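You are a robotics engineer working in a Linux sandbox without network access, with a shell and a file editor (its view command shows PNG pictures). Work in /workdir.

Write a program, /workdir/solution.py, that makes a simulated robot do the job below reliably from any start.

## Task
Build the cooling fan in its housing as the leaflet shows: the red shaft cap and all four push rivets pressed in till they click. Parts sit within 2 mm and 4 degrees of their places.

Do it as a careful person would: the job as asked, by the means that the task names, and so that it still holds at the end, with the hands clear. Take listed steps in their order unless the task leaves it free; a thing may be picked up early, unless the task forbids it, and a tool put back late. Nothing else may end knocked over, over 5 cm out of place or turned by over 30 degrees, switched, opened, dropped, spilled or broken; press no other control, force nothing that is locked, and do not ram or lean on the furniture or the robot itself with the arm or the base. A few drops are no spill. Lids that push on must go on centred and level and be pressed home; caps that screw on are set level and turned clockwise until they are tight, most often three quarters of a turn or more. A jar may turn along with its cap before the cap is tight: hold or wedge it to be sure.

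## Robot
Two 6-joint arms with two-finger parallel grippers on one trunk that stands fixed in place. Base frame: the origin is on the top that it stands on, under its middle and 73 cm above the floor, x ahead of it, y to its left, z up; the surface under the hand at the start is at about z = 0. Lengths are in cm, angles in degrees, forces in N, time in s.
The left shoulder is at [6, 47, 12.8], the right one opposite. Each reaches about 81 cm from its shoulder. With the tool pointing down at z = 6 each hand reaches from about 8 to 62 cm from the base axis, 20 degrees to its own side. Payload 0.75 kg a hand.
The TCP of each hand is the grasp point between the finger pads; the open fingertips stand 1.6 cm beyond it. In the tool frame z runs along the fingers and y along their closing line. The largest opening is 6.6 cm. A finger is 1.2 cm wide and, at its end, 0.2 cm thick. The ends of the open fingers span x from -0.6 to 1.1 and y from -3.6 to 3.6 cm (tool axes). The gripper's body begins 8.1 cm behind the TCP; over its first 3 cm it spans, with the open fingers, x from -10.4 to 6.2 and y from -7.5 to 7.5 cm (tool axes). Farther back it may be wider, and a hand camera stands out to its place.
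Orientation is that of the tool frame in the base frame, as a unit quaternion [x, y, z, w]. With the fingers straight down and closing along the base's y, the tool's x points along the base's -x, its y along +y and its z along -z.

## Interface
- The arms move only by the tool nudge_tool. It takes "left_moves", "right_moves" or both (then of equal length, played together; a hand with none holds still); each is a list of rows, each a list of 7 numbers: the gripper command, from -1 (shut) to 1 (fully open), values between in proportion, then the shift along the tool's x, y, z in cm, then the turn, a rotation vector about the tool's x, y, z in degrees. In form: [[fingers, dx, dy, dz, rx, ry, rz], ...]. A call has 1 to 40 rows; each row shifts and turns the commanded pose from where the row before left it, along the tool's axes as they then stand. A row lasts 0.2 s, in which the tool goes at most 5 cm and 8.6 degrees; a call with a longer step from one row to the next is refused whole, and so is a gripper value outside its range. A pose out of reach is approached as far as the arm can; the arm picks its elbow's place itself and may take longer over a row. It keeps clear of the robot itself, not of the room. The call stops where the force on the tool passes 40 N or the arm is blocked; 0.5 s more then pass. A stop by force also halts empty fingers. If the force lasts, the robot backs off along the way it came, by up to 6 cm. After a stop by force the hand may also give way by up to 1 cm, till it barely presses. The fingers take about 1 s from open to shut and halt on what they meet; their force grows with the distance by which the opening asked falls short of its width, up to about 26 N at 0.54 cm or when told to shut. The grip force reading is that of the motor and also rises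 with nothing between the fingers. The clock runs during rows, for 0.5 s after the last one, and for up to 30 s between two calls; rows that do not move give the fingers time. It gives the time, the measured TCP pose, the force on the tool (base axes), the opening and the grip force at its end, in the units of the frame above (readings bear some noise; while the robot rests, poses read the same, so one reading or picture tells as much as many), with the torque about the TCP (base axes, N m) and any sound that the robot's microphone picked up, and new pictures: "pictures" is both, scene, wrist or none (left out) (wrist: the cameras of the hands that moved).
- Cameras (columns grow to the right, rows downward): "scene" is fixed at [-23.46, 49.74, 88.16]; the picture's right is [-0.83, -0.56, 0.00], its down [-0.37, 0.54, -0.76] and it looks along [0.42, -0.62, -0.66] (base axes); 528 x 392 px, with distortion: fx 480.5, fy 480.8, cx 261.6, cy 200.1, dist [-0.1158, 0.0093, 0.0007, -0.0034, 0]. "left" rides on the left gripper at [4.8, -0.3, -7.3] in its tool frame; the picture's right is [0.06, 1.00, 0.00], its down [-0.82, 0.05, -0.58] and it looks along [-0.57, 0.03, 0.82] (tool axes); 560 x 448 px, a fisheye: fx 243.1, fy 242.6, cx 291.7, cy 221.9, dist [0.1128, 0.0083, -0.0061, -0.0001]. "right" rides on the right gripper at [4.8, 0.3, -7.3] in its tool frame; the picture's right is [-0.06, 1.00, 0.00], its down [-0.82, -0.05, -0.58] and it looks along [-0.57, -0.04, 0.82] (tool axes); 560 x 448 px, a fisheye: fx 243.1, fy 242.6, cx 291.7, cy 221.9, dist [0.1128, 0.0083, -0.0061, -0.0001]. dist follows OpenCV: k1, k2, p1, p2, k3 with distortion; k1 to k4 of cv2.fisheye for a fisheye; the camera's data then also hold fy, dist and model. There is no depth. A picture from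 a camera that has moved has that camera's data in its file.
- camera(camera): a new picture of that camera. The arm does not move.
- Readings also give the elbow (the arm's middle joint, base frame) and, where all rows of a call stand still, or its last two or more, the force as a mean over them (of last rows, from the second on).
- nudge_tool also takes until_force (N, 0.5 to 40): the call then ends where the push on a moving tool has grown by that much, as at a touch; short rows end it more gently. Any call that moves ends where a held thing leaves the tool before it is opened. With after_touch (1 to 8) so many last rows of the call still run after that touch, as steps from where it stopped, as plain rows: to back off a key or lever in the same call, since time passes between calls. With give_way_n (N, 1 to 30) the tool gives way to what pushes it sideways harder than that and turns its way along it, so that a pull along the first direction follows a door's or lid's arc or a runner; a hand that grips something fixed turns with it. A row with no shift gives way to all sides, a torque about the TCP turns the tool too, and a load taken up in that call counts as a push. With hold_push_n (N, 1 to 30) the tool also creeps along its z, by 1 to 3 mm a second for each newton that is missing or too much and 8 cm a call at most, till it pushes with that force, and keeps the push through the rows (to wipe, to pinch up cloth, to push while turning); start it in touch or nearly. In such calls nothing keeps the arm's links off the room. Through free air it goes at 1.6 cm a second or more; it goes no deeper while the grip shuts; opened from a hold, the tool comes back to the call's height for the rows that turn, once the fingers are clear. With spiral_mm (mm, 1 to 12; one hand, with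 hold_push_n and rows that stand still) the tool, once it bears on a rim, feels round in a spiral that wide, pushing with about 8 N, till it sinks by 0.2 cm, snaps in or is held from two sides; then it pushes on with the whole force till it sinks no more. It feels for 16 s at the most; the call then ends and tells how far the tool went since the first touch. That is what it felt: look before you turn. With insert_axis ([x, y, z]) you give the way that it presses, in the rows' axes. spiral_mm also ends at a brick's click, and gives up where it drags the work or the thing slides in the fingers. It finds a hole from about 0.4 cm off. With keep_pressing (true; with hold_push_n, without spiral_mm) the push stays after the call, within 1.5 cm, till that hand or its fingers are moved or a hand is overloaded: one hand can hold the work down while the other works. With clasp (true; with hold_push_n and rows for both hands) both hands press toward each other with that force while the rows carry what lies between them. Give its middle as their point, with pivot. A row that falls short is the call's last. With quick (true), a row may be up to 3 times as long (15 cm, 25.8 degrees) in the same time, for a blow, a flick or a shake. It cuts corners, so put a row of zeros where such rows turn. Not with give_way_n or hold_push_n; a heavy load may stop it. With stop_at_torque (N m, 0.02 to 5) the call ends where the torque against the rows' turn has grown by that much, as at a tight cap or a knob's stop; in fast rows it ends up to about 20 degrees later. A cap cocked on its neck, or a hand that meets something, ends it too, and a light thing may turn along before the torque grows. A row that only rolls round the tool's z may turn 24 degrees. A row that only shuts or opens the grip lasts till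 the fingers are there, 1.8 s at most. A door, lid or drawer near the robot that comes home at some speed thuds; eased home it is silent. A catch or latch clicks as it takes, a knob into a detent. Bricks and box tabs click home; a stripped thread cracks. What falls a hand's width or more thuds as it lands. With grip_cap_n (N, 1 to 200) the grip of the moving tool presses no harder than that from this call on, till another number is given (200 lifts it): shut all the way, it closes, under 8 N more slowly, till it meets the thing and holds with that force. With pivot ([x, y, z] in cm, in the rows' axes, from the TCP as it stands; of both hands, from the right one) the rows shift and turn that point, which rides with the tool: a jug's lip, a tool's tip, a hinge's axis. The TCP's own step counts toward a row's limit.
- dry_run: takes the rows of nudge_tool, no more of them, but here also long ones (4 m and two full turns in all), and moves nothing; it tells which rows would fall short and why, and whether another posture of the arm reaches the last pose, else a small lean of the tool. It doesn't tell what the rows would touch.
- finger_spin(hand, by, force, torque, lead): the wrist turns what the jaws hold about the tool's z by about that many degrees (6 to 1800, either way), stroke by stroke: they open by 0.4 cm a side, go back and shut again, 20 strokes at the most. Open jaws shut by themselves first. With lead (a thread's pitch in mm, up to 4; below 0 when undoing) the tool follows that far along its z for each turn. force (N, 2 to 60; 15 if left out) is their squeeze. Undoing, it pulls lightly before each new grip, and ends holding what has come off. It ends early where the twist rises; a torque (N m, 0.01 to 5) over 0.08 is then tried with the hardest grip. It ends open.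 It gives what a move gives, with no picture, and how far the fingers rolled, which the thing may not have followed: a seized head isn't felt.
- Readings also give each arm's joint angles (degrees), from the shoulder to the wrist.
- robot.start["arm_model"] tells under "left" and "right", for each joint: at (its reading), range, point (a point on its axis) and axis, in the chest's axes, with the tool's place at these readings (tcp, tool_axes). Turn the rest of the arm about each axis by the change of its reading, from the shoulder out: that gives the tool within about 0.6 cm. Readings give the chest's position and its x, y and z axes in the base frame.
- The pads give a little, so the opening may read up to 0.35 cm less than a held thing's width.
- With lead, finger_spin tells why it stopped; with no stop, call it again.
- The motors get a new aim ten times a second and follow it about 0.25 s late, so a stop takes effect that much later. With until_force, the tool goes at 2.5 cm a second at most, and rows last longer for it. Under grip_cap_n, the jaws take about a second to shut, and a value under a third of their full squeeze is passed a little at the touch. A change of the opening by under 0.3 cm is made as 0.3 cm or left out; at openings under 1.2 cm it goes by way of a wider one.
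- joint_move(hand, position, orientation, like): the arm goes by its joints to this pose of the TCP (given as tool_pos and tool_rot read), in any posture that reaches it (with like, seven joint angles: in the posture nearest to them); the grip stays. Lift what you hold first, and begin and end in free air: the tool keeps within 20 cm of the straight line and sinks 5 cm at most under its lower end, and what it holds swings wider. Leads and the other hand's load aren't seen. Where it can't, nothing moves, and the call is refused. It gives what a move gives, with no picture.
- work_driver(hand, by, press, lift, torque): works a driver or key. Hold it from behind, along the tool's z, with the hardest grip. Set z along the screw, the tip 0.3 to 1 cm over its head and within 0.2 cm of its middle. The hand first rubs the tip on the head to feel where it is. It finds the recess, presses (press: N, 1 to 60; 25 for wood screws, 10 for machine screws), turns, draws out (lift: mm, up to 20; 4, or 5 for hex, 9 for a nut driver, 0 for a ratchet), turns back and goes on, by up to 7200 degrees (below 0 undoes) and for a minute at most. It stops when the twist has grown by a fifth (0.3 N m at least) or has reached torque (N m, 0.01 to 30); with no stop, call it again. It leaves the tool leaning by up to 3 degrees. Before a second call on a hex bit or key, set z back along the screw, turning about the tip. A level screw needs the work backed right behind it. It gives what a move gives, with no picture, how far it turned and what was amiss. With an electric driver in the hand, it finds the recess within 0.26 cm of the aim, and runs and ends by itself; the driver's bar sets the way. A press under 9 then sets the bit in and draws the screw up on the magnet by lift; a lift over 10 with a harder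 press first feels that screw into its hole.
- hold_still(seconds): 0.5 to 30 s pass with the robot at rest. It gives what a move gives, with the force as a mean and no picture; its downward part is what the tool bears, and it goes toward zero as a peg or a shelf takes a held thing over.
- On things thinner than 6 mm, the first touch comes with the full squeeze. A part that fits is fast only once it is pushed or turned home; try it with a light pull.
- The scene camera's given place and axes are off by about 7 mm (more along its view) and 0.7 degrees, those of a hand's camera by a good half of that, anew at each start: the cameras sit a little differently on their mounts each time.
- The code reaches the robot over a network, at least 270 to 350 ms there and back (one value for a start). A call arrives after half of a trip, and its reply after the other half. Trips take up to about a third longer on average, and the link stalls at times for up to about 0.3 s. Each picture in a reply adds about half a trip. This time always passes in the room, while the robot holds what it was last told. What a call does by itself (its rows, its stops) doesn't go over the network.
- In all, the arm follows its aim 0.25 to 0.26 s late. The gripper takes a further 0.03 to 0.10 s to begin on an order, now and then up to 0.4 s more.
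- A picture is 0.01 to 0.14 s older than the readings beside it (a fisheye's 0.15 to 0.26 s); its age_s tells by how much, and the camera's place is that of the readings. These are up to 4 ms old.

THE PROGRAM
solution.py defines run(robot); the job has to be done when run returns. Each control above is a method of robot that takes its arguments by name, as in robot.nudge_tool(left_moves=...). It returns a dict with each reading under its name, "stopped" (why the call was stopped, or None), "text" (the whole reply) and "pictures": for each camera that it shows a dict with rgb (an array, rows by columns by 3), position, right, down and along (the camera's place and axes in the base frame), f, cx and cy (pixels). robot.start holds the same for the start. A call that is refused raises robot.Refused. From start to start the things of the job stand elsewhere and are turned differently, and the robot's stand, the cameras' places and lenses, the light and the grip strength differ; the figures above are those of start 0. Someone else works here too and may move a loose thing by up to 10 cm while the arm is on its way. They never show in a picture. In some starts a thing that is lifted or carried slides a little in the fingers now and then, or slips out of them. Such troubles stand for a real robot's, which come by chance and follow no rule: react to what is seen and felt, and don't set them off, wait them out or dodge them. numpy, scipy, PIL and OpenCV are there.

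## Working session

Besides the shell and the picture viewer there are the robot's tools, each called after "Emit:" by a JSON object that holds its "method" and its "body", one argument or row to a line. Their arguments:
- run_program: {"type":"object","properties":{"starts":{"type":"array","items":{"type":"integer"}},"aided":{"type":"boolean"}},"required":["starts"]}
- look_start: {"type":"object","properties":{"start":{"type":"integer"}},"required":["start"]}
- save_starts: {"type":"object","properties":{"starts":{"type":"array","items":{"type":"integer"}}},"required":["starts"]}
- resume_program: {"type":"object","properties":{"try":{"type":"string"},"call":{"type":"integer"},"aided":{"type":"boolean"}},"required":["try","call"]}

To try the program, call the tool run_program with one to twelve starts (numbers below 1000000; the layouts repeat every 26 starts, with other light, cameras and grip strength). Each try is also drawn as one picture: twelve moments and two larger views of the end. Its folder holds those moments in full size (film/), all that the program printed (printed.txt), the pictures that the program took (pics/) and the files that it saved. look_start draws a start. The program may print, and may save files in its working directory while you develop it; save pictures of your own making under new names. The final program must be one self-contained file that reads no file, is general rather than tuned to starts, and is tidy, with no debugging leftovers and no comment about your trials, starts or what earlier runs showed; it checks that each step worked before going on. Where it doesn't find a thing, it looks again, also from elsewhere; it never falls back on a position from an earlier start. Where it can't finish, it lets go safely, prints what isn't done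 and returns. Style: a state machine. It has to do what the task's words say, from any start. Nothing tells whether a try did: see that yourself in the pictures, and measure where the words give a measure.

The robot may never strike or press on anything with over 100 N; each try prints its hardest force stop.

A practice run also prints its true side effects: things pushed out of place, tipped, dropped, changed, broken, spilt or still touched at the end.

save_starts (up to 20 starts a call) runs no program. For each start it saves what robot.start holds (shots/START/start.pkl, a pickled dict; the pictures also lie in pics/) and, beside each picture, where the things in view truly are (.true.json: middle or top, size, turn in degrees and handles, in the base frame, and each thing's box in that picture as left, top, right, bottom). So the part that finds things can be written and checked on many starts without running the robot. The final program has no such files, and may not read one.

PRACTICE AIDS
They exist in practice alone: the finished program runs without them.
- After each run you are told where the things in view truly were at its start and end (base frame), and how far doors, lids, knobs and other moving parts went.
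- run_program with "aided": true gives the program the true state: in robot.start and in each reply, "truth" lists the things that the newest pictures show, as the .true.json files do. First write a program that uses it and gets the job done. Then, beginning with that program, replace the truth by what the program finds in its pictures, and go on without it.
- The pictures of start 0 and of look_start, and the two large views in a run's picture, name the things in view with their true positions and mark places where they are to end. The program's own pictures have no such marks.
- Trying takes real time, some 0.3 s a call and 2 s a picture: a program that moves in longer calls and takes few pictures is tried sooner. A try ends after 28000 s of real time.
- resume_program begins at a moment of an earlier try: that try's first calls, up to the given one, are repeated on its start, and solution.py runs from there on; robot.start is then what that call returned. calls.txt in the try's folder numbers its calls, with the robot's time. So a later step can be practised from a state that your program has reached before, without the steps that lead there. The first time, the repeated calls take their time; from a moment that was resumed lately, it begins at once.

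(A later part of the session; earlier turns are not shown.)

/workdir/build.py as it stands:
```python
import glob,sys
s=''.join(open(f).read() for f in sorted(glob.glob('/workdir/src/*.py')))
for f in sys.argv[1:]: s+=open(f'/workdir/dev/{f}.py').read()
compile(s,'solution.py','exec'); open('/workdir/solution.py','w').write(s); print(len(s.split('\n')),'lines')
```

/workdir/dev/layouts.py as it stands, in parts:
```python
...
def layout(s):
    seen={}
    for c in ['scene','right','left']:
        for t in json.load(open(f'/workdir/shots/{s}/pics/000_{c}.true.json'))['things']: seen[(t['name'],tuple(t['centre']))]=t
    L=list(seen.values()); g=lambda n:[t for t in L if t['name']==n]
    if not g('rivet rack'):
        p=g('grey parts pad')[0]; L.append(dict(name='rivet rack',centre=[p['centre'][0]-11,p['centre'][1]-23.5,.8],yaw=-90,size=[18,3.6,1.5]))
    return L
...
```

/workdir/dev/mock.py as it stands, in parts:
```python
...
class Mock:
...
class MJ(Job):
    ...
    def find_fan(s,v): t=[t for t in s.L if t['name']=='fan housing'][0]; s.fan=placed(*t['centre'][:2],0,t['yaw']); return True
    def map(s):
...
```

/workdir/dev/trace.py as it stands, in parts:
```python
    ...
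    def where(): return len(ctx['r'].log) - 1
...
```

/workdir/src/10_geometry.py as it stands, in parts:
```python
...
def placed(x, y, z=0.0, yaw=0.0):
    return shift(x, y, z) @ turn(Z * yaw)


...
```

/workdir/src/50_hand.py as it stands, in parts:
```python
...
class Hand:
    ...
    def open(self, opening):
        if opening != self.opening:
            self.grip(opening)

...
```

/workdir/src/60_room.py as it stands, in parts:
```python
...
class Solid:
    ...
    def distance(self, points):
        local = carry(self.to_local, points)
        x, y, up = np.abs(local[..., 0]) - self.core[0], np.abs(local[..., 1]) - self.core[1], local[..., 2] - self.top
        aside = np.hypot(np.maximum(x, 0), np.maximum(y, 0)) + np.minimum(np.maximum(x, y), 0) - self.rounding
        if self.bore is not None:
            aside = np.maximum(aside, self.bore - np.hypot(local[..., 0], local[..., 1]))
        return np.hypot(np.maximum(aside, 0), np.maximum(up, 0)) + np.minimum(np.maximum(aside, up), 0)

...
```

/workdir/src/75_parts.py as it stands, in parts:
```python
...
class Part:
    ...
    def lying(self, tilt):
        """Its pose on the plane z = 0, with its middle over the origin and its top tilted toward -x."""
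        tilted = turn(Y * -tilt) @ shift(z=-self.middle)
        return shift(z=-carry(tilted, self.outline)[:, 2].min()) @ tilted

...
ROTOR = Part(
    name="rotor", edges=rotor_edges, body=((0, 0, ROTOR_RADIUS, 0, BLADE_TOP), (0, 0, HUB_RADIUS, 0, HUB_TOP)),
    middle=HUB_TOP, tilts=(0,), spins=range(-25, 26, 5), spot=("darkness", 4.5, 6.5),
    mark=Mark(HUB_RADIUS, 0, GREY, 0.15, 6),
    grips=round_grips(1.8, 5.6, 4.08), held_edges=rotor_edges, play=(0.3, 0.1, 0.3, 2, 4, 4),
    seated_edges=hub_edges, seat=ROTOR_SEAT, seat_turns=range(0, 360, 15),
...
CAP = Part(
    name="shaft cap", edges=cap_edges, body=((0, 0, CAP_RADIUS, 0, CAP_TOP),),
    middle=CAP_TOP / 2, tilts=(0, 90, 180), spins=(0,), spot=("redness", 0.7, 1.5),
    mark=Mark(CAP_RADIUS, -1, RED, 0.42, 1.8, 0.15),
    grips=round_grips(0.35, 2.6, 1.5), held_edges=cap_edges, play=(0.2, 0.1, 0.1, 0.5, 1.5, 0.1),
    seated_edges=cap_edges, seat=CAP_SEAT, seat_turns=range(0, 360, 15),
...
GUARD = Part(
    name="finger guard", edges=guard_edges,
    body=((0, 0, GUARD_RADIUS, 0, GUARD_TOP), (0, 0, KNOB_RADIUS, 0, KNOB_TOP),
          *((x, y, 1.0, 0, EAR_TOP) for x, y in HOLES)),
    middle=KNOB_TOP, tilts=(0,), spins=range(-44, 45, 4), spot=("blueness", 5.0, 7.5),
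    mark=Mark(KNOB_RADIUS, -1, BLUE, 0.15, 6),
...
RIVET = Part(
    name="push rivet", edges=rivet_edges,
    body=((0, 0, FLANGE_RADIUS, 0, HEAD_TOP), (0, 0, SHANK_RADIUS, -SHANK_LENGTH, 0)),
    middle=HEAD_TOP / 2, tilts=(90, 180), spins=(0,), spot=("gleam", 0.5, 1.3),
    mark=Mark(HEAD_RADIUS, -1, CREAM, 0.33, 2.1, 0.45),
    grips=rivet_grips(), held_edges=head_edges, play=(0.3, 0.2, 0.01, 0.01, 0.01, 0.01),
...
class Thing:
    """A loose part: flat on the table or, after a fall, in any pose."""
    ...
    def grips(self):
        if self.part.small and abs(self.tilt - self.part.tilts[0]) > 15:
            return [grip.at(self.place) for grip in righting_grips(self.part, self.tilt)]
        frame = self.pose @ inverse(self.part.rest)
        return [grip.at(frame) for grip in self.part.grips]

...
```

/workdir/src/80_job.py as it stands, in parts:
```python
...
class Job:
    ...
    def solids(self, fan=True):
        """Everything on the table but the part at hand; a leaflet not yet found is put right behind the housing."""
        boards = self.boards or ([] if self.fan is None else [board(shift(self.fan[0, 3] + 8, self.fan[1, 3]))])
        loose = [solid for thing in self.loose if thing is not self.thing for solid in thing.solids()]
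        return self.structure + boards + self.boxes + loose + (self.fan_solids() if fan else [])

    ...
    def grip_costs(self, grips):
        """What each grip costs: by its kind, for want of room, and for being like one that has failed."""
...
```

```bash
cd /workdir && cat > /tmp/reachmap.py <<'E'
import sys
sys.argv=sys.argv[:1]+sys.argv[1:]
src=open('/workdir/dev/mock.py').read().split("for n in map(int")[0]
exec(src)
n=int(sys.argv[1]); tilt=int(sys.argv[2])
r=Mock(n); J=MJ(r); r.job=J; J.L=layout(n); J.note=[]
J.find_fan(None); J.map(); J.loose=[]; J.fitted=[ROTOR,CAP,GUARD]
print([ (b.where[:3,3].round(1)) for b in J.boards], J.fan[:2,3])
rng=np.random.default_rng(0)
print('     '+''.join('%-3d'%abs(y) for y in range(24,-58,-3)))
for x in np.arange(63,-7,-3.):
    row=''
    for y in range(24,-58,-3):
        p=np.array([x,y,.7])
        if any(s.distance(p)<.7 for s in J.solids()) : row+=' # '; continue
        J.thing=Thing(RIVET,placed(x,y,0,rng.uniform(0,360))@RIVET.lying(tilt))
        g=J.thing.grips(); g=g[::1 if tilt==90 else 3]
        c=J.grip_costs(g).min()
        row+=' . ' if c<3 else ' o ' if np.isfinite(c) else ' X '
    print('%4d'%x,row,flush=True)
E
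time python /tmp/reachmap.py 23 90
```

```text
[array([ 54. , -22. ,  13.3])] [31.4 -4.3]
     24 21 18 15 12 9  6  3  0  3  6  9  12 15 18 21 24 27 30 33 36 39 42 45 48 51 54 57 
  63  X  X  X  X  X  X  X  X  X  #  #  #  #  #  #  #  #  #  #  #  #  #  #  X  X  X  X  # 
  60  X  X  X  X  X  X  X  X  X  #  #  #  #  #  #  #  #  #  #  #  #  #  #  X  X  X  X  # 
  57  X  X  X  X  X  X  X  X  X  #  #  #  #  #  #  #  #  #  #  #  #  #  #  X  X  X  X  # 
  54  X  X  X  X  X  X  X  X  X  #  #  #  #  #  #  #  #  #  #  #  #  #  #  X  X  X  X  # 
  51  X  X  X  X  X  X  X  o  X  #  #  #  #  #  #  #  #  #  #  #  #  #  #  o  o  X  o  # 
  48  X  X  X  X  o  o  o  .  X  #  #  #  #  #  #  #  #  #  #  #  #  #  #  .  .  .  o  # 
  45  X  X  X  X  X  o  .  .  .  .  .  .  .  .  .  .  .  .  .  .  .  .  .  .  .  .  .  # 
  42  X  X  X  X  X  X  .  .  .  .  .  .  .  .  .  .  .  .  .  .  .  .  .  .  .  .  .  # 
  39  X  #  #  #  #  #  .  .  o  #  o  .  .  .  .  .  .  .  .  .  .  .  .  .  .  .  .  # 
  36  X  #  #  #  #  #  .  .  #  #  #  #  .  .  .  .  .  .  .  .  .  .  .  .  .  .  .  # 
  33  X  #  #  #  #  #  .  #  #  #  #  #  #  .  .  .  .  .  .  .  .  .  .  .  .  .  .  # 
  30  X  #  #  #  #  #  .  #  #  #  #  #  o  .  .  .  .  .  .  .  .  .  .  .  .  .  .  # 
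  27  X  #  #  #  #  #  .  .  #  #  #  #  .  .  .  .  .  .  .  .  .  .  .  .  .  .  .  # 
  24  X  #  #  #  #  #  .  .  .  #  #  .  .  .  .  .  .  .  .  .  .  .  .  .  .  .  .  # 
  21  X  #  #  #  #  #  .  .  #  #  #  #  #  #  #  .  .  .  .  .  .  .  .  .  .  o  X  # 
  18  X  X  X  X  X  .  .  .  #  #  #  #  #  #  #  .  .  .  .  .  .  .  .  o  o  X  X  # 
  15  X  X  X  X  o  .  .  .  .  o  .  .  .  .  .  .  .  .  .  .  .  o  #  #  #  #  X  # 
  12  X  X  X  o  X  .  .  .  .  .  .  .  .  .  .  .  .  .  .  .  .  #  #  #  #  #  #  # 
   9  X  X  X  X  o  o  o  .  .  .  .  .  .  .  .  .  .  .  .  .  X  #  #  #  #  #  #  # 
   6  X  X  X  o  X  o  o  o  o  X  o  .  .  .  .  .  .  .  .  .  X  #  #  #  #  #  #  # 
   3  X  X  X  X  X  o  X  #  #  #  o  o  o  o  o  .  .  o  o  X  X  #  #  #  #  #  #  # 
   0  X  X  X  X  X  X  X  #  #  #  X  X  o  o  o  .  o  o  X  X  X  #  #  #  #  #  #  # 
  -3  X  X  X  X  X  X  X  #  #  #  X  X  X  X  o  X  o  o  X  X  X  X  #  #  #  #  X  # 
  -6  X  X  X  X  X  X  X  X  X  X  X  X  X  X  X  X  X  X  X  X  X  X  X  X  X  X  X  # 
real	0m12.801s
user	0m12.637s
sys	0m0.092s
```

```bash
cd /workdir && cat src/10_geometry.py src/40_calibration.py
```

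```text
"""Builds the cooling fan in its housing: rotor, shaft cap, finger guard and four push rivets, in that order.

The right hand does all the work, guided by its own camera. Parts are found and measured by fitting models of
their edges to the pictures; the housing also serves as the target from which the errors of the joint readings
and of the camera's mount are learnt. Job, at the end of the file, is the state machine. Each part is picked up,
lined up by eye, let down and checked; the cap and the rivets are pressed until their click is heard. A part that
slips or has been moved is sought again and fetched from wherever it lies.
"""

from collections import deque
from copy import copy
from dataclasses import dataclass, replace
from enum import Enum, auto
from functools import cached_property
from itertools import islice, product
from typing import Callable, Optional, Sequence

import cv2
import numpy as np
from scipy import ndimage
from scipy.optimize import least_squares
from scipy.spatial.transform import Rotation

# ---------------------------------------------------------------------------
# Rigid motions (4 x 4 matrices; lengths in cm, angles in degrees)
# ---------------------------------------------------------------------------

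X, Y, Z = np.eye(3)


def unit(v):
    return v / (np.linalg.norm(v, axis=-1, keepdims=True) + 1e-12)


def pose(rotation=np.eye(3), position=(0, 0, 0)):
    result = np.eye(4)
    result[:3, :3] = rotation
    result[:3, 3] = position
    return result


def shift(x=0.0, y=0.0, z=0.0):
    return pose(position=(x, y, z))


def turn(vector):
    return pose(cv2.Rodrigues(np.radians(vector, dtype=float))[0])


def placed(x, y, z=0.0, yaw=0.0):
    return shift(x, y, z) @ turn(Z * yaw)


def inverse(a):
    return pose(a[:3, :3].T, -a[:3, :3].T @ a[:3, 3])


def carry(a, points):
    return np.asarray(points) @ a[:3, :3].T + a[:3, 3]


def rotation_vector(rotation):
    return Rotation.from_matrix(rotation).as_rotvec(degrees=True)


def difference(a, b):
    """Shift and turn, in the outer frame's axes, that bring pose b to pose a."""
    return np.r_[a[:3, 3] - b[:3, 3], rotation_vector(a[:3, :3] @ b[:3, :3].T)]


def displaced(a, step):
    """The counterpart of difference: pose a after such a shift and turn."""
    return pose(turn(step[3:])[:3, :3] @ a[:3, :3], a[:3, 3] + step[:3])


def angle_between(a, b):
    return np.degrees(np.arccos(np.clip(unit(a) @ unit(b), -1, 1)))


def heading(vector):
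    return np.degrees(np.arctan2(vector[1], vector[0]))


def wrapped(angle, period=360.0):
    return (angle + period / 2) % period - period / 2


def levelled(a, z=0.0):
    return placed(a[0, 3], a[1, 3], z, heading(a[:3, 0]))


def apart(a, b):
    """Horizontal distance between two poses."""
    return np.linalg.norm(a[:2, 3] - b[:2, 3])


# ---------------------------------------------------------------------------
# The right arm and its gripper
# ---------------------------------------------------------------------------

UPPER_ARM = np.array([6.0, 0.0, 30.0])
FOREARM = 30.0
WRIST_TO_TCP = 20.0
FULL_OPENING = 6.6
TIP = np.array([0.305, 0.0, 1.61])          # middle of the fingertips' end edge, tool frame
TIP_HALF_WIDTH = 0.5
TIP_THICKNESS = 0.176
DOWN = turn(Y * 180)


class Arm:
    """Kinematics of the six joints, from the shoulder out."""

    def __init__(self, shoulder):
        self.shoulder = np.asarray(shoulder, float)

    def frames(self, q):
        base = pose(position=self.shoulder) @ turn(Z * q[0])
        upper = base @ turn(Y * q[1])
        elbow = upper @ shift(*UPPER_ARM) @ turn(Y * q[2])
        roll = elbow @ shift(z=FOREARM) @ turn(Z * q[3])
        wrist = roll @ turn(Y * q[4])
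        return base, upper, elbow, roll, wrist, wrist @ turn(Z * q[5]) @ shift(z=WRIST_TO_TCP)

    def tool(self, q):
        return self.frames(q)[-1]

    def jacobian(self, q, point=(0, 0, 0)):
        """Shift (cm) and turn (degrees) of a point of the tool for one degree of each joint."""
        frames = np.array(self.frames(q))
        axes = frames[np.arange(6), :3, [2, 1, 1, 2, 1, 2]]
        levers = carry(frames[-1], point) - frames[:, :3, 3]
        return np.vstack([np.radians(np.cross(axes, levers)).T, axes.T])

    def joints(self, tools):
        """Joint angles, elbow up, for one tool pose or a stack of them; NaN out of reach."""
        wrist = tools[..., :3, 3] - WRIST_TO_TCP * tools[..., :3, 2] - self.shoulder
        out, up = np.hypot(wrist[..., 0], wrist[..., 1]), wrist[..., 2]
        span, upper = np.hypot(out, up), np.linalg.norm(UPPER_ARM)
        with np.errstate(invalid="ignore"):
            at_shoulder = np.arccos((span ** 2 + upper ** 2 - FOREARM ** 2) / (2 * span * upper))
            at_wrist = np.arccos((span ** 2 - upper ** 2 + FOREARM ** 2) / (2 * span * FOREARM))
        swing = np.arctan2(wrist[..., 1], wrist[..., 0])
        lean = np.arctan2(out, up) - at_shoulder - np.arctan2(UPPER_ARM[0], UPPER_ARM[2])
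        pitch = np.arctan2(out, up) + at_wrist
        cs, ss, cp, sp = np.cos(swing), np.sin(swing), np.cos(pitch), np.sin(pitch)
        forearm = np.stack([np.stack([cs * cp, ss * cp, -sp], -1),
                            np.stack([-ss, cs, 0 * cs], -1),
                            np.stack([cs * sp, ss * sp, cp], -1)], -2)
        hand = forearm @ tools[..., :3, :3]
        return np.degrees(np.stack([
            swing, lean, pitch - lean,
            np.arctan2(hand[..., 1, 2], hand[..., 0, 2]),
            np.arccos(np.clip(hand[..., 2, 2], -1, 1)),
            np.arctan2(hand[..., 2, 1], -hand[..., 2, 0])], -1))


def tool_at(point, yaw, lean=0.0, roll=0.0):
    """Tool pose with the fingertips at a point; lean > 0 lowers the camera's side, roll lowers one finger."""
    return placed(*point, yaw) @ turn(Y * -lean) @ turn(X * roll) @ DOWN @ shift(*-TIP)


# ---------------------------------------------------------------------------
# Where the hand and its camera truly are
# ---------------------------------------------------------------------------

JOINT_SPREAD = np.array([0.05, 1.0, 1.0, 3.0, 3.0, 3.0])
MOUNT_SPREAD = np.array([0.4, 0.4, 0.4, 0.4, 0.4, 0.4])
READING_NOISE = np.array([0.04, 0.04, 0.04, 0.1, 0.1, 0.1])


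def whitener(information, noise):
    """Matrix that scales a pose error to standard deviations."""
    covariance = np.linalg.inv(information + 1e-3 * np.eye(6)) + np.diag(np.square(noise))
    return np.linalg.inv(np.linalg.cholesky(covariance))


class Calibration:
    """Errors of the joint readings and of the camera's mount, learnt from the fingers and the housing."""

    def __init__(self, arm, given_mount):
        self.arm = arm
        self.given_mount = given_mount
        self.mount = given_mount
        self.offsets = np.zeros(6)
        self.finger_fit = None
        self.sightings = []

    def read_joints(self, view):
        return self.arm.joints(view.read_pose @ inverse(self.given_mount))

    def tool(self, joints):
        return self.arm.tool(joints + self.offsets)

    def joints(self, tools):
        return self.arm.joints(tools) - self.offsets

    def place(self, view):
        """Give a view its true camera pose and mask the fingers in it."""
        view.camera = self.tool(self.read_joints(view)) @ self.mount
        view.hidden = view.blind
        for outline in finger_outlines(view.opening):
            view.cover(view.pixels(carry(inverse(self.mount), outline)))
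        return view

    def learn_fingers(self, views):
        """Fix the mount by the outline of the fingers; False if it is not found."""
        mounts = [self.mount] * len(views)
        starts = best_guesses(views[0], finger_edges, [shift(*step * unit(TIP - self.mount[:3, 3]))
                                                       for step in np.arange(-0.9, 1.0, 0.3)],
                              24, 3, self.mount, unmasked=True)
        fits = [fit_pose(views, finger_edges, start, [1, 1, 1, 0.4, 0.4, 0.4], (5, 4, 3, 2, 2), np.eye(4), mounts, True)
                for start in starts]
        best = max(fits, key=lambda fit: fit.matched)
        if not best.good(0.5, 60):
            return False
        self.finger_fit = (inverse(self.mount) @ best.pose, whitener(best.information, [0.01] * 3 + [0.15] * 3))
        self.mount = inverse(self.finger_fit[0])
        return True

    def add_sighting(self, view, fit):
        """Learn from a fit of the housing, forgetting earlier sightings if it has been moved since."""
        self.sightings.append((self.read_joints(view), inverse(view.camera) @ fit.pose,
                               whitener(fit.information, READING_NOISE)))
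        housing, misfit = self._solve(fit.pose)
        while misfit > 7 and len(self.sightings) > 1:
            del self.sightings[0]
            housing, misfit = self._solve(fit.pose)
        return housing

    def _solve(self, housing):
        def residuals(values):
            mount = displaced(self.given_mount, values[6:12])
            standing = placed(values[12], values[13], 0, values[14])
            parts = [values[:6] / JOINT_SPREAD, values[6:12] / MOUNT_SPREAD,
                     self.finger_fit[1] @ difference(mount @ self.finger_fit[0], np.eye(4))]
            for joints, seen, weight in self.sightings:
                parts.append(weight @ difference(self.arm.tool(joints + values[:6]) @ mount @ seen, standing))
            return np.concatenate(parts)

        start = np.r_[self.offsets, difference(self.mount, self.given_mount), housing[:2, 3], heading(housing[:3, 0])]
        result = least_squares(residuals, start, loss="soft_l1", f_scale=2.0, max_nfev=20)
        self.offsets = result.x[:6]
        self.mount = displaced(self.given_mount, result.x[6:12])
        misfit = np.linalg.norm(result.fun[18:].reshape(-1, 6), axis=1).max()
        return placed(result.x[12], result.x[13], 0, result.x[14]), misfit
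```

```bash
cd /workdir && cat src/20_picture.py src/30_models.py
```

```text
# ---------------------------------------------------------------------------
# Pictures, and fitting edge models to them
# ---------------------------------------------------------------------------

GREY, BLUE, RED, CREAM = range(4)
CHANNEL_MIX = np.array([[1 / 3, 1 / 3, 1 / 3], [-1, 0, 1], [1, -1, 0], [2.0, -0.5, -0.5]], np.float32)
POINT, TANGENT, OUTWARD, SIGN, CHANNEL = slice(0, 3), slice(3, 6), slice(6, 9), 9, 10


class View:
    """One fisheye picture of the right hand's camera."""

    def __init__(self, picture, opening):
        self.rgb = np.asarray(picture["rgb"])
        self.focal = np.array([picture["f"], picture["fy"]])
        self.centre = np.array([picture["cx"], picture["cy"]])
        self.distortion = np.asarray(picture["dist"])
        axes = np.column_stack([picture["right"], picture["down"], picture["along"]])
        self.read_pose = pose(Rotation.from_matrix(axes).as_matrix(), picture["position"])
        self.opening = opening
        self.camera = self.read_pose
        self.size = np.array(self.rgb.shape[1::-1])
        rows, columns = np.indices(self.rgb.shape[:2])
        radius = np.hypot(columns - self.centre[0], rows - self.centre[1])
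        self.blind = (radius > 1.15 * self.focal[0]) | (rows < 3) | (rows >= self.size[1] - 3)
        self.blind |= (columns < 3) | (columns >= self.size[0] - 3)
        self.hidden = self.blind.copy()
        self.colour = self._balanced(~self.blind & (rows < 0.45 * self.size[1]))
        self.channels = np.moveaxis(self.colour @ CHANNEL_MIX.T, -1, 0).copy()
        self.channels[CREAM] -= 4 * np.maximum(-self.channels[BLUE] - 0.3 * self.channels[GREY], 0)

    def _balanced(self, region):
        """The picture scaled so that its plain grey surfaces read (1, 1, 1)."""
        colour = cv2.GaussianBlur(self.rgb.astype(np.float32), (0, 0), 0.7)
        sample = colour[region][::5]
        level = sample.mean(1)
        plain = np.ptp(sample, axis=1) < 0.35 * level
        if plain.sum() > 200:
            sample, level = sample[plain], level[plain]
        return colour / np.maximum(np.median(sample[level >= np.median(level)], axis=0), 1)

    def pixels(self, points):
        """Picture positions of points given in the camera's frame."""
        aside = np.hypot(points[..., 0], points[..., 1]) + 1e-9
        angle = np.arctan2(aside, points[..., 2])
        bent = angle * np.polyval(np.r_[self.distortion[3::-1], 1], np.minimum(angle, 1.5) ** 2)
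        return points[..., :2] * (bent / aside)[..., None] * self.focal + self.centre

    def project(self, points):
        return self.pixels(carry(inverse(self.camera), points))

    def indices(self, pixels):
        index = np.clip(np.round(pixels), 0, self.size - 1).astype(int)
        return index[..., 1], index[..., 0]

    def sees(self, points):
        return ~self.hidden[self.indices(self.project(points))]

    def cover(self, pixels, margin=3):
        """Mark a polygon of the picture as hidden."""
        mask = np.zeros(self.hidden.shape, np.uint8)
        outline = [np.round(pixels).astype(np.int32)]
        cv2.fillPoly(mask, outline, 1)
        cv2.polylines(mask, outline, True, 1, 2 * margin + 1)
        self.hidden = self.hidden | (mask > 0)

    def plan(self, grid):
        """The colours at a grid of points, and which of the points are in sight."""
        pixels = self.project(grid).astype(np.float32)
        colour = cv2.remap(self.colour, pixels[..., 0], pixels[..., 1], cv2.INTER_LINEAR)
        return colour, ~self.hidden[self.indices(pixels)]


def edges(points, tangents, outwards, sign, channel):
    """Edge samples. sign: +1 where the channel rises outward, -1 where it falls, 0 for either."""
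    count = len(points)
    return np.c_[points, np.broadcast_to(tangents, (count, 3)), np.broadcast_to(outwards, (count, 3)),
                 np.full(count, sign), np.full(count, channel)]


def ring(radius, z, count, sign, channel=GREY, centre=(0, 0)):
    angles = (np.arange(count) + 0.5) * 2 * np.pi / count
    out = np.c_[np.cos(angles), np.sin(angles), 0 * angles]
    return edges(out * radius + [*centre, z], np.cross(Z, out), out, sign, channel)


def segment(start, end, outward, count, sign, channel=GREY):
    start, end = np.asarray(start, float), np.asarray(end, float)
    along = (np.arange(count)[:, None] + 0.5) / count
    return edges(start + (end - start) * along, unit(end - start), outward, sign, channel)


def moved(model, a):
    rotation = a[:3, :3].T
    return np.c_[carry(a, model[:, POINT]), model[:, TANGENT] @ rotation, model[:, OUTWARD] @ rotation, model[:, SIGN:]]


def fourfold(*parts):
    return np.vstack([moved(np.vstack(parts), turn(Z * 90 * k)) for k in range(4)])


def traced(view, model, mask):
    """Pixels and outward normals of edges given in the camera's frame, and which are in sight."""
    at = view.pixels(model[:, POINT])
    along = unit(view.pixels(model[:, POINT] + 0.01 * model[:, TANGENT]) - at)
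    normal = along[:, ::-1] * [1, -1]
    outward = view.pixels(model[:, POINT] + 0.01 * model[:, OUTWARD]) - at
    normal *= np.where((normal * outward).sum(1) < 0, -1, 1)[:, None]
    return at, normal, ~mask[view.indices(at)]


def profiles(view, model, at, normal, offsets):
    """Contrast across each edge, in its expected sense, at the offsets along its normal."""
    spread = normal[:, ::-1] * [1, -1]
    step = offsets[1] - offsets[0]
    wider = np.r_[offsets[0] - step, offsets, offsets[-1] + step]
    where = (at[:, None, None] + normal[:, None, None] * wider[None, :, None, None]
             + spread[:, None, None] * np.array([-1.0, 0.0, 1.0])[None, None, :, None])
    channel = np.broadcast_to(model[:, CHANNEL, None, None], where.shape[:-1])
    values = ndimage.map_coordinates(view.channels, [channel, where[..., 1], where[..., 0]], order=1, mode="nearest")
    level = ndimage.map_coordinates(view.channels[GREY], [at[:, 1], at[:, 0]], order=1, mode="nearest")
    values = values.mean(2)
    slope = (values[:, 2:] - values[:, :-2]) / (2 * step) / (0.3 + 0.7 * level[:, None])
    return np.where(model[:, SIGN, None] == 0, np.abs(slope), slope * model[:, SIGN, None])


def edge_offsets(view, model, at, normal, reach):
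    """Distance in pixels from each edge sample to its match in the picture, and the match's contrast."""
    offsets = np.arange(-reach - 0.5, reach + 0.51, 0.5)
    slope = profiles(view, model, at, normal, offsets)
    before, here, after = slope[:, :-2], slope[:, 1:-1], slope[:, 2:]
    appeal = np.where((here > before) & (here >= after), np.sqrt(np.maximum(here, 0)), 0)
    best = (appeal * np.exp(-0.5 * (offsets[1:-1] / reach) ** 2)).argmax(1)
    pick = np.arange(len(model)), best
    bend = np.minimum(before[pick] - 2 * here[pick] + after[pick], -1e-9)
    fine = np.clip(0.25 * (before[pick] - after[pick]) / bend, -0.25, 0.25)
    return offsets[1:-1][best] + fine, appeal[pick] ** 2


class Fit:
    """A fitted pose, how well the picture fixes it, and how many of the edges in sight agree."""

    def __init__(self, where, information, matched, in_sight):
        self.pose = where
        self.information = information
        self.matched = matched
        self.missed = in_sight - matched
        self.share = matched / max(in_sight, 1)
        self.merit = matched * self.share

    def good(self, share, matched):
        return self.share >= share and self.matched >= matched


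def best_fit(fits):
    return max(fits, key=lambda fit: fit.merit)


def fit_pose(views, model, start, spread, reaches=(4, 3, 2, 2), prior=None, cameras=None, unmasked=False, stray=0.01):
    """Pose that lays a model's edges on the pictures.

    model(view, eye) gives the edges in sight from the point eye of its own frame; spread is how far the
    pose is expected to lie from prior (x, y, z, and turns about them); cameras replaces the views' poses;
    stray is by how many pixels each picture may disagree with the others.
    """
    prior = start if prior is None else prior
    cameras = cameras or [view.camera for view in views]
    stiffness = np.diag(1 / np.r_[spread, np.full(2 * len(views), stray)] ** 2)
    where, strays = start, np.zeros((len(views), 2))
    for reach in reaches:
        rows, misses, trust = [], [], []
        for view, camera, own, off in zip(views, cameras, np.eye(len(views)), strays):
            local = inverse(camera) @ where
            seen = moved(model(view, inverse(local)[:3, 3]), local)
            at, normal, clear = traced(view, seen, view.blind if unmasked else view.hidden)
            seen, at, normal = seen[clear], at[clear], normal[clear]
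            miss, contrast = edge_offsets(view, seen, at + off, normal, reach)
            pull = np.stack([((view.pixels(seen[:, POINT] + 0.01 * axis) - at) * normal).sum(1) / 0.01
                             for axis in (X, Y, Z)], 1) @ camera[:3, :3].T
            lever = carry(camera, seen[:, POINT]) - where[:3, 3]
            rows.append(np.c_[pull, np.radians(np.cross(lever, pull)), np.kron(own, normal)])
            misses.append(miss)
            trust.append(np.clip((contrast - 0.008) / 0.03, 0, 1))
        rows, misses, trust = np.vstack(rows), np.concatenate(misses), np.concatenate(trust)
        step, drawback = np.zeros(len(stiffness)), stiffness @ np.r_[difference(where, prior), strays.ravel()]
        for scale in (0.6 * reach, 0.4 * reach, 0.3 * reach, 0.3 * reach):
            weights = trust / (1 + ((misses - rows @ step) / scale) ** 2) ** 2 / 0.5
            information = rows.T @ (rows * weights[:, None])
            step = np.linalg.solve(information + stiffness, rows.T @ (weights * misses) - drawback)
        where, strays = displaced(where, step[:6]), strays + step[6:].reshape(-1, 2)
    matched = np.sum((trust > 0.15) & (np.abs(misses - rows @ step) < 0.8))
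    return Fit(where, information[:6, :6], int(matched), len(misses))


def best_guesses(view, model, guesses, window, count=3, camera=None, unmasked=False):
    """Slide each guessed pose along x and y, by up to window pixels; the poses whose edges lie best."""
    camera = view.camera if camera is None else camera
    smooth = [cv2.GaussianBlur(channel, (0, 0), 1.0) for channel in view.channels]
    scale = 1 / (0.3 + 0.7 * smooth[GREY])
    slopes = np.array([np.stack(np.gradient(channel)[::-1], -1) * scale[..., None] for channel in smooth])
    mask = view.blind if unmasked else view.hidden
    steps = np.arange(-window, window + 0.1, 1.0 if window <= 8 else 2.0)
    slides = np.stack(np.meshgrid(steps, steps), -1).reshape(-1, 2)
    found = []
    for guess in guesses:
        local = inverse(camera) @ guess
        seen = moved(model(view, inverse(local)[:3, 3]), local)
        at, normal, _ = traced(view, seen, mask)
        index = view.indices(at + slides[:, None])
        slope = (slopes[(seen[:, CHANNEL].astype(int),) + index] * normal).sum(-1)
        slope = np.where(seen[:, SIGN] == 0, 0.5 * np.abs(slope), slope * seen[:, SIGN])
        scores = (np.tanh(slope / 0.04) * ~mask[index]).sum(1) / np.sqrt(len(seen))
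        middle = seen[:, POINT].mean(0)
        rate = np.stack([view.pixels(middle + 0.01 * axis) - view.pixels(middle) for axis in camera[:2, :3]], 1) / 0.01
        found.append((scores.max(), shift(*np.linalg.solve(rate, slides[scores.argmax()])) @ guess))
    return [guess for _, guess in sorted(found, key=lambda item: -item[0])[:count]]


# ---------------------------------------------------------------------------
# Shapes of the parts and of the fingers
# ---------------------------------------------------------------------------

HOUSING_HALF = 6.2
HOUSING_TOP = 3.77
BORE_RADIUS = 5.72
HOLE_OFFSET = 5.25
SHAFT_TOP = 4.2
ROTOR_SEAT = 1.0                            # heights of the parts' undersides in the finished fan
CAP_SEAT = 3.55
GUARD_SEAT = 3.48
RIVET_SEAT = 4.05

ROTOR_RADIUS = 5.37
HUB_RADIUS = 2.1
HUB_TOP = 2.4
BLADE_TOP = 1.47
BLADES = 7

GUARD_RADIUS = 5.7
GUARD_TOP = 1.55
EAR_TOP = 0.55
KNOB_RADIUS = 1.7
KNOB_TOP = 2.7

CAP_RADIUS = 0.8
CAP_TOP = 1.1

FLANGE_RADIUS = 0.66
FLANGE_TOP = 0.17
HEAD_RADIUS = 0.61
HEAD_TOP = 0.9
SHANK_RADIUS = 0.225
SHANK_LENGTH = 1.18


def sight_radius(model, eye, z):
    """How far from the axis each edge's line of sight passes through the height z."""
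    points = model[:, POINT]
    crossing = points + (eye - points) * ((z - points[:, 2]) / (eye[2] - points[:, 2]))[:, None]
    return np.hypot(crossing[:, 0], crossing[:, 1])


def screened(model, eye, cylinders, beyond=0.0):
    """Whose line of sight meets one of the (radius, low, high) cylinders; with beyond = 1, also behind the edge."""
    points = model[:, POINT]
    ray = eye - points
    nearest = -(points[:, :2] * ray[:, :2]).sum(1) / ((ray[:, :2] ** 2).sum(1) + 1e-9)
    hit = np.zeros(len(model), bool)
    for radius, low, high in cylinders:
        ends = np.sort((np.array([low + 0.02, high - 0.02]) - points[:, 2:]) / (ray[:, 2:] + 1e-9), axis=1)
        first, last = np.maximum(ends[:, 0], -beyond), np.minimum(ends[:, 1], 1)
        closest = points[:, :2] + ray[:, :2] * np.clip(nearest, first, last)[:, None]
        hit |= (first < last) & (np.linalg.norm(closest, axis=1) < radius - 0.02)
    return hit


def facing(model, eye):
    """Cosine by which each edge's outward side faces the eye."""
    return (model[:, OUTWARD] * unit(eye - model[:, POINT])).sum(1)


def rim(radius, z, count, up, sign, channel):
    """The ring at the upper (up = 1) or lower (up = -1) end of a cylinder."""
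    model = ring(radius, z, count, sign, channel)
    model[:, OUTWARD] = unit(model[:, OUTWARD] + up * Z)
    return model


def flanks(eye, lower, upper, count, sign, channel):
    """The two outline edges of a round body between two (radius, z) points of its profile."""
    toward = unit(eye * [1, 1, 0])
    lean = min(lower[0] / max(np.hypot(eye[0], eye[1]), 1e-6), 1.0)
    sides = [toward * lean + side * np.cross(Z, toward) * np.sqrt(1 - lean ** 2) for side in (1, -1)]
    return np.vstack([segment(out * lower[0] + Z * lower[1], out * upper[0] + Z * upper[1], out, count, sign, channel)
                      for out in sides])


def finger_corners(opening):
    """The near and far inner corners of the +y fingertip, and the two outline edges that run back from it."""
    inner = TIP + Y * opening / 2
    return (inner + X * TIP_HALF_WIDTH, inner - X * TIP_HALF_WIDTH,
            np.array([0.199, 0.443, -1.0]), np.array([-0.352, 0.097, -1.0]))


def finger_edges(view, eye):
    near, far, outer, inner = finger_corners(view.opening)
    back = near + Y * TIP_THICKNESS
    one = np.vstack([segment(near - 0.15 * X, far + 0.15 * X, -Y, 6, 1),
                     segment(far + 0.2 * inner, far + 4.0 * inner, -Y, 20, 1),
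                     segment(back + 0.15 * outer, back + 2.6 * outer, Z, 20, 1)])
    return np.vstack([one, moved(one, pose(np.diag([1, -1, 1])))])


def finger_outlines(opening):
    """For each finger, tool-frame points along the border of what it hides from the camera."""
    near, far, outer, inner = finger_corners(opening)
    back = near + Y * TIP_THICKNESS
    shoulder = back + 3.6 * outer
    border = np.vstack([shoulder + np.outer([30, 12, 8, 5, 3, 1.5], Y), back + np.outer(np.linspace(3.6, 0, 5), outer),
                        near, far + np.outer(np.linspace(0, 13, 9), inner), far + 13 * inner + 30 * Y])
    return border, border * [1, -1, 1]


HOUSING_SIDES = fourfold(segment([HOUSING_HALF, -4.3, HOUSING_TOP], [HOUSING_HALF, 4.3, HOUSING_TOP], X, 18, 0))
HOUSING_HOLES = fourfold(ring(0.21, HOUSING_TOP, 10, 1, centre=(HOLE_OFFSET, HOLE_OFFSET)))
HOUSING_FEET = fourfold(segment([HOUSING_HALF, -5.6, 0], [HOUSING_HALF, 5.6, 0], X, 14, 0))
BORE_RIM = ring(BORE_RADIUS, HOUSING_TOP, 84, 1)
BORE_INSIDE = np.vstack([ring(BORE_RADIUS, 0, 48, 0), ring(1.85, 0.8, 24, -1, RED)])


def outer_edges(view, eye):
    """The housing's sides, in sight whatever has been put into it."""
    return np.vstack([HOUSING_SIDES, HOUSING_FEET[facing(HOUSING_FEET, eye) > 0.15]])


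def frame_edges(view, eye):
    """The housing without what the rotor hides of it."""
    return np.vstack([outer_edges(view, eye), HOUSING_HOLES, BORE_RIM])


def housing_edges(view, eye):
    inside = BORE_INSIDE[sight_radius(BORE_INSIDE, eye, HOUSING_TOP) < BORE_RADIUS - 0.2]
    return np.vstack([frame_edges(view, eye), inside])


def blade_edge(radius, angle, z, side):
    """An edge of a blade: its tip (side 0), or the edge that leads (1) or trails (-1)."""
    out = np.c_[np.cos(np.radians(angle)), np.sin(np.radians(angle)), 0 * angle]
    points = out * np.reshape(radius, (-1, 1)) + Z * np.reshape(z, (-1, 1))
    return edges(points, unit(np.gradient(points, axis=0)), side * np.cross(Z, out) if side else out, 1, GREY)


def blade_outlines():
    across, inward = np.linspace(0.08, 0.92, 9), np.linspace(0.06, 0.5, 4)
    radius, sweep = ROTOR_RADIUS - 3.37 * inward, -16.8 * inward + 5.4 * inward ** 2
    blade = np.vstack([blade_edge(ROTOR_RADIUS, -39.2 * across, BLADE_TOP - 1.12 * across - 0.16 * across ** 2, 0),
                       blade_edge(radius, sweep, BLADE_TOP, 1), blade_edge(radius, sweep - 39.2, 0.19, -1)])
    return np.vstack([moved(blade, turn(Z * 360 * k / BLADES)) for k in range(BLADES)])


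BLADE_EDGES = blade_outlines()
HUB_RIM = ring(HUB_RADIUS, HUB_TOP, 40, 0)
HUB_BORE = ring(0.41, HUB_TOP, 20, 1)


def rotor_edges(view, eye):
    return np.vstack([HUB_RIM, HUB_BORE, BLADE_EDGES[~screened(BLADE_EDGES, eye, [(HUB_RADIUS + 0.1, 0, HUB_TOP)])]])


def hub_edges(view, eye):
    """What stands out of the rotor in the dark of the housing."""
    return HUB_RIM


def ear_outlines():
    shoulder = [7.42, 0.93, EAR_TOP]
    half = np.vstack([segment([6.0, 0.66, EAR_TOP], shoulder, Y, 5, -1, BLUE),
                      segment(shoulder, [8.35, 0, EAR_TOP], unit(X + Y), 4, -1, BLUE)])
    ear = moved(np.vstack([half, moved(half, pose(np.diag([1, -1, 1])))]), turn(Z * 45))
    return fourfold(ear, ring(0.26, EAR_TOP, 8, 1, centre=(HOLE_OFFSET, HOLE_OFFSET)))


EAR_EDGES = ear_outlines()
GUARD_RIM = ring(GUARD_RADIUS, GUARD_TOP, 64, -1, BLUE)
SPOKE = np.vstack([segment([2.4, 0.13 * side, GUARD_TOP], [5.3, 0.13 * side, GUARD_TOP], Y * side, 4, -1)
                   for side in (1, -1)])
GRILLE_EDGES = np.vstack([fourfold(SPOKE, moved(SPOKE, turn(Z * 45))), ring(5.43, GUARD_TOP, 32, 1, BLUE),
                          ring(KNOB_RADIUS, KNOB_TOP, 28, -1)])


def guard_edges(view, eye):
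    return np.vstack([EAR_EDGES[~screened(EAR_EDGES, eye, [(GUARD_RADIUS + 0.1, 0, GUARD_TOP)])],
                      GUARD_RIM[facing(GUARD_RIM, eye) < 0.1],
                      GRILLE_EDGES[~screened(GRILLE_EDGES, eye, [(KNOB_RADIUS, GUARD_TOP, KNOB_TOP)])]])


def guarded_edges(view, eye):
    """The housing with the guard on it."""
    return moved(guard_edges(view, eye - Z * GUARD_SEAT), shift(z=GUARD_SEAT))


CAP_RIMS = np.vstack([rim(CAP_RADIUS - 0.01, 0.02, 32, -1, -1, RED),
                      rim(CAP_RADIUS - 0.03, CAP_TOP - 0.03, 32, 1, -1, RED)])
CAP_BORE = ring(0.42, 0, 20, 1, RED)


def cap_edges(view, eye):
    outline = CAP_RIMS[~screened(CAP_RIMS, eye, [(CAP_RADIUS - 0.02, 0.02, CAP_TOP - 0.03)], 1)]
    sides = flanks(eye, (CAP_RADIUS, 0.1), (CAP_RADIUS, CAP_TOP - 0.1), 4, -1, RED)
    return np.vstack([outline, sides, CAP_BORE] if unit(eye)[2] < -0.3 else [outline, sides])


RIVET_BODY = [(FLANGE_RADIUS, 0, FLANGE_TOP), (HEAD_RADIUS - 0.03, 0, HEAD_TOP - 0.04), (SHANK_RADIUS, -0.87, 0)]
FLANGE_UNDERSIDE = rim(FLANGE_RADIUS, 0, 24, -1, 0, CREAM)
HEAD_RIMS = np.vstack([rim(FLANGE_RADIUS, FLANGE_TOP, 24, 1, -1, CREAM),
                       rim(HEAD_RADIUS - 0.03, HEAD_TOP - 0.04, 24, 1, -1, CREAM)])


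def rivet_edges(view, eye):
    sides = np.vstack([flanks(eye, (HEAD_RADIUS, FLANGE_TOP + 0.05), (HEAD_RADIUS, HEAD_TOP - 0.1), 5, -1, CREAM),
                       flanks(eye, (SHANK_RADIUS, -0.87), (SHANK_RADIUS, -0.05), 6, -1, CREAM),
                       flanks(eye, (0.08, -SHANK_LENGTH), (SHANK_RADIUS, -0.87), 3, -1, CREAM)])
    sides[screened(sides, eye, RIVET_BODY[:1], 1), SIGN] = 0        # against the flange, the shank may look darker
    return np.vstack([FLANGE_UNDERSIDE[~screened(FLANGE_UNDERSIDE, eye, RIVET_BODY, float(eye[2] > -1.5))],
                      HEAD_RIMS[~screened(HEAD_RIMS, eye, RIVET_BODY, 1)], sides[~screened(sides, eye, RIVET_BODY)]])


HEAD_FACE = np.vstack([ring(HEAD_RADIUS - 0.03, HEAD_TOP - 0.03, 40, sign, CREAM) for sign in (-1, 0)])


def head_edges(view, eye):
    """The far rim of an upright rivet's head; mostly, but not always, it is lighter than what lies behind it."""
    return HEAD_FACE[HEAD_FACE[:, OUTWARD] @ unit(eye * [1, 1, 0]) < 0.3]
```

```bash
cd /workdir && python build.py recorder trace
```

```text
2255 lines
```

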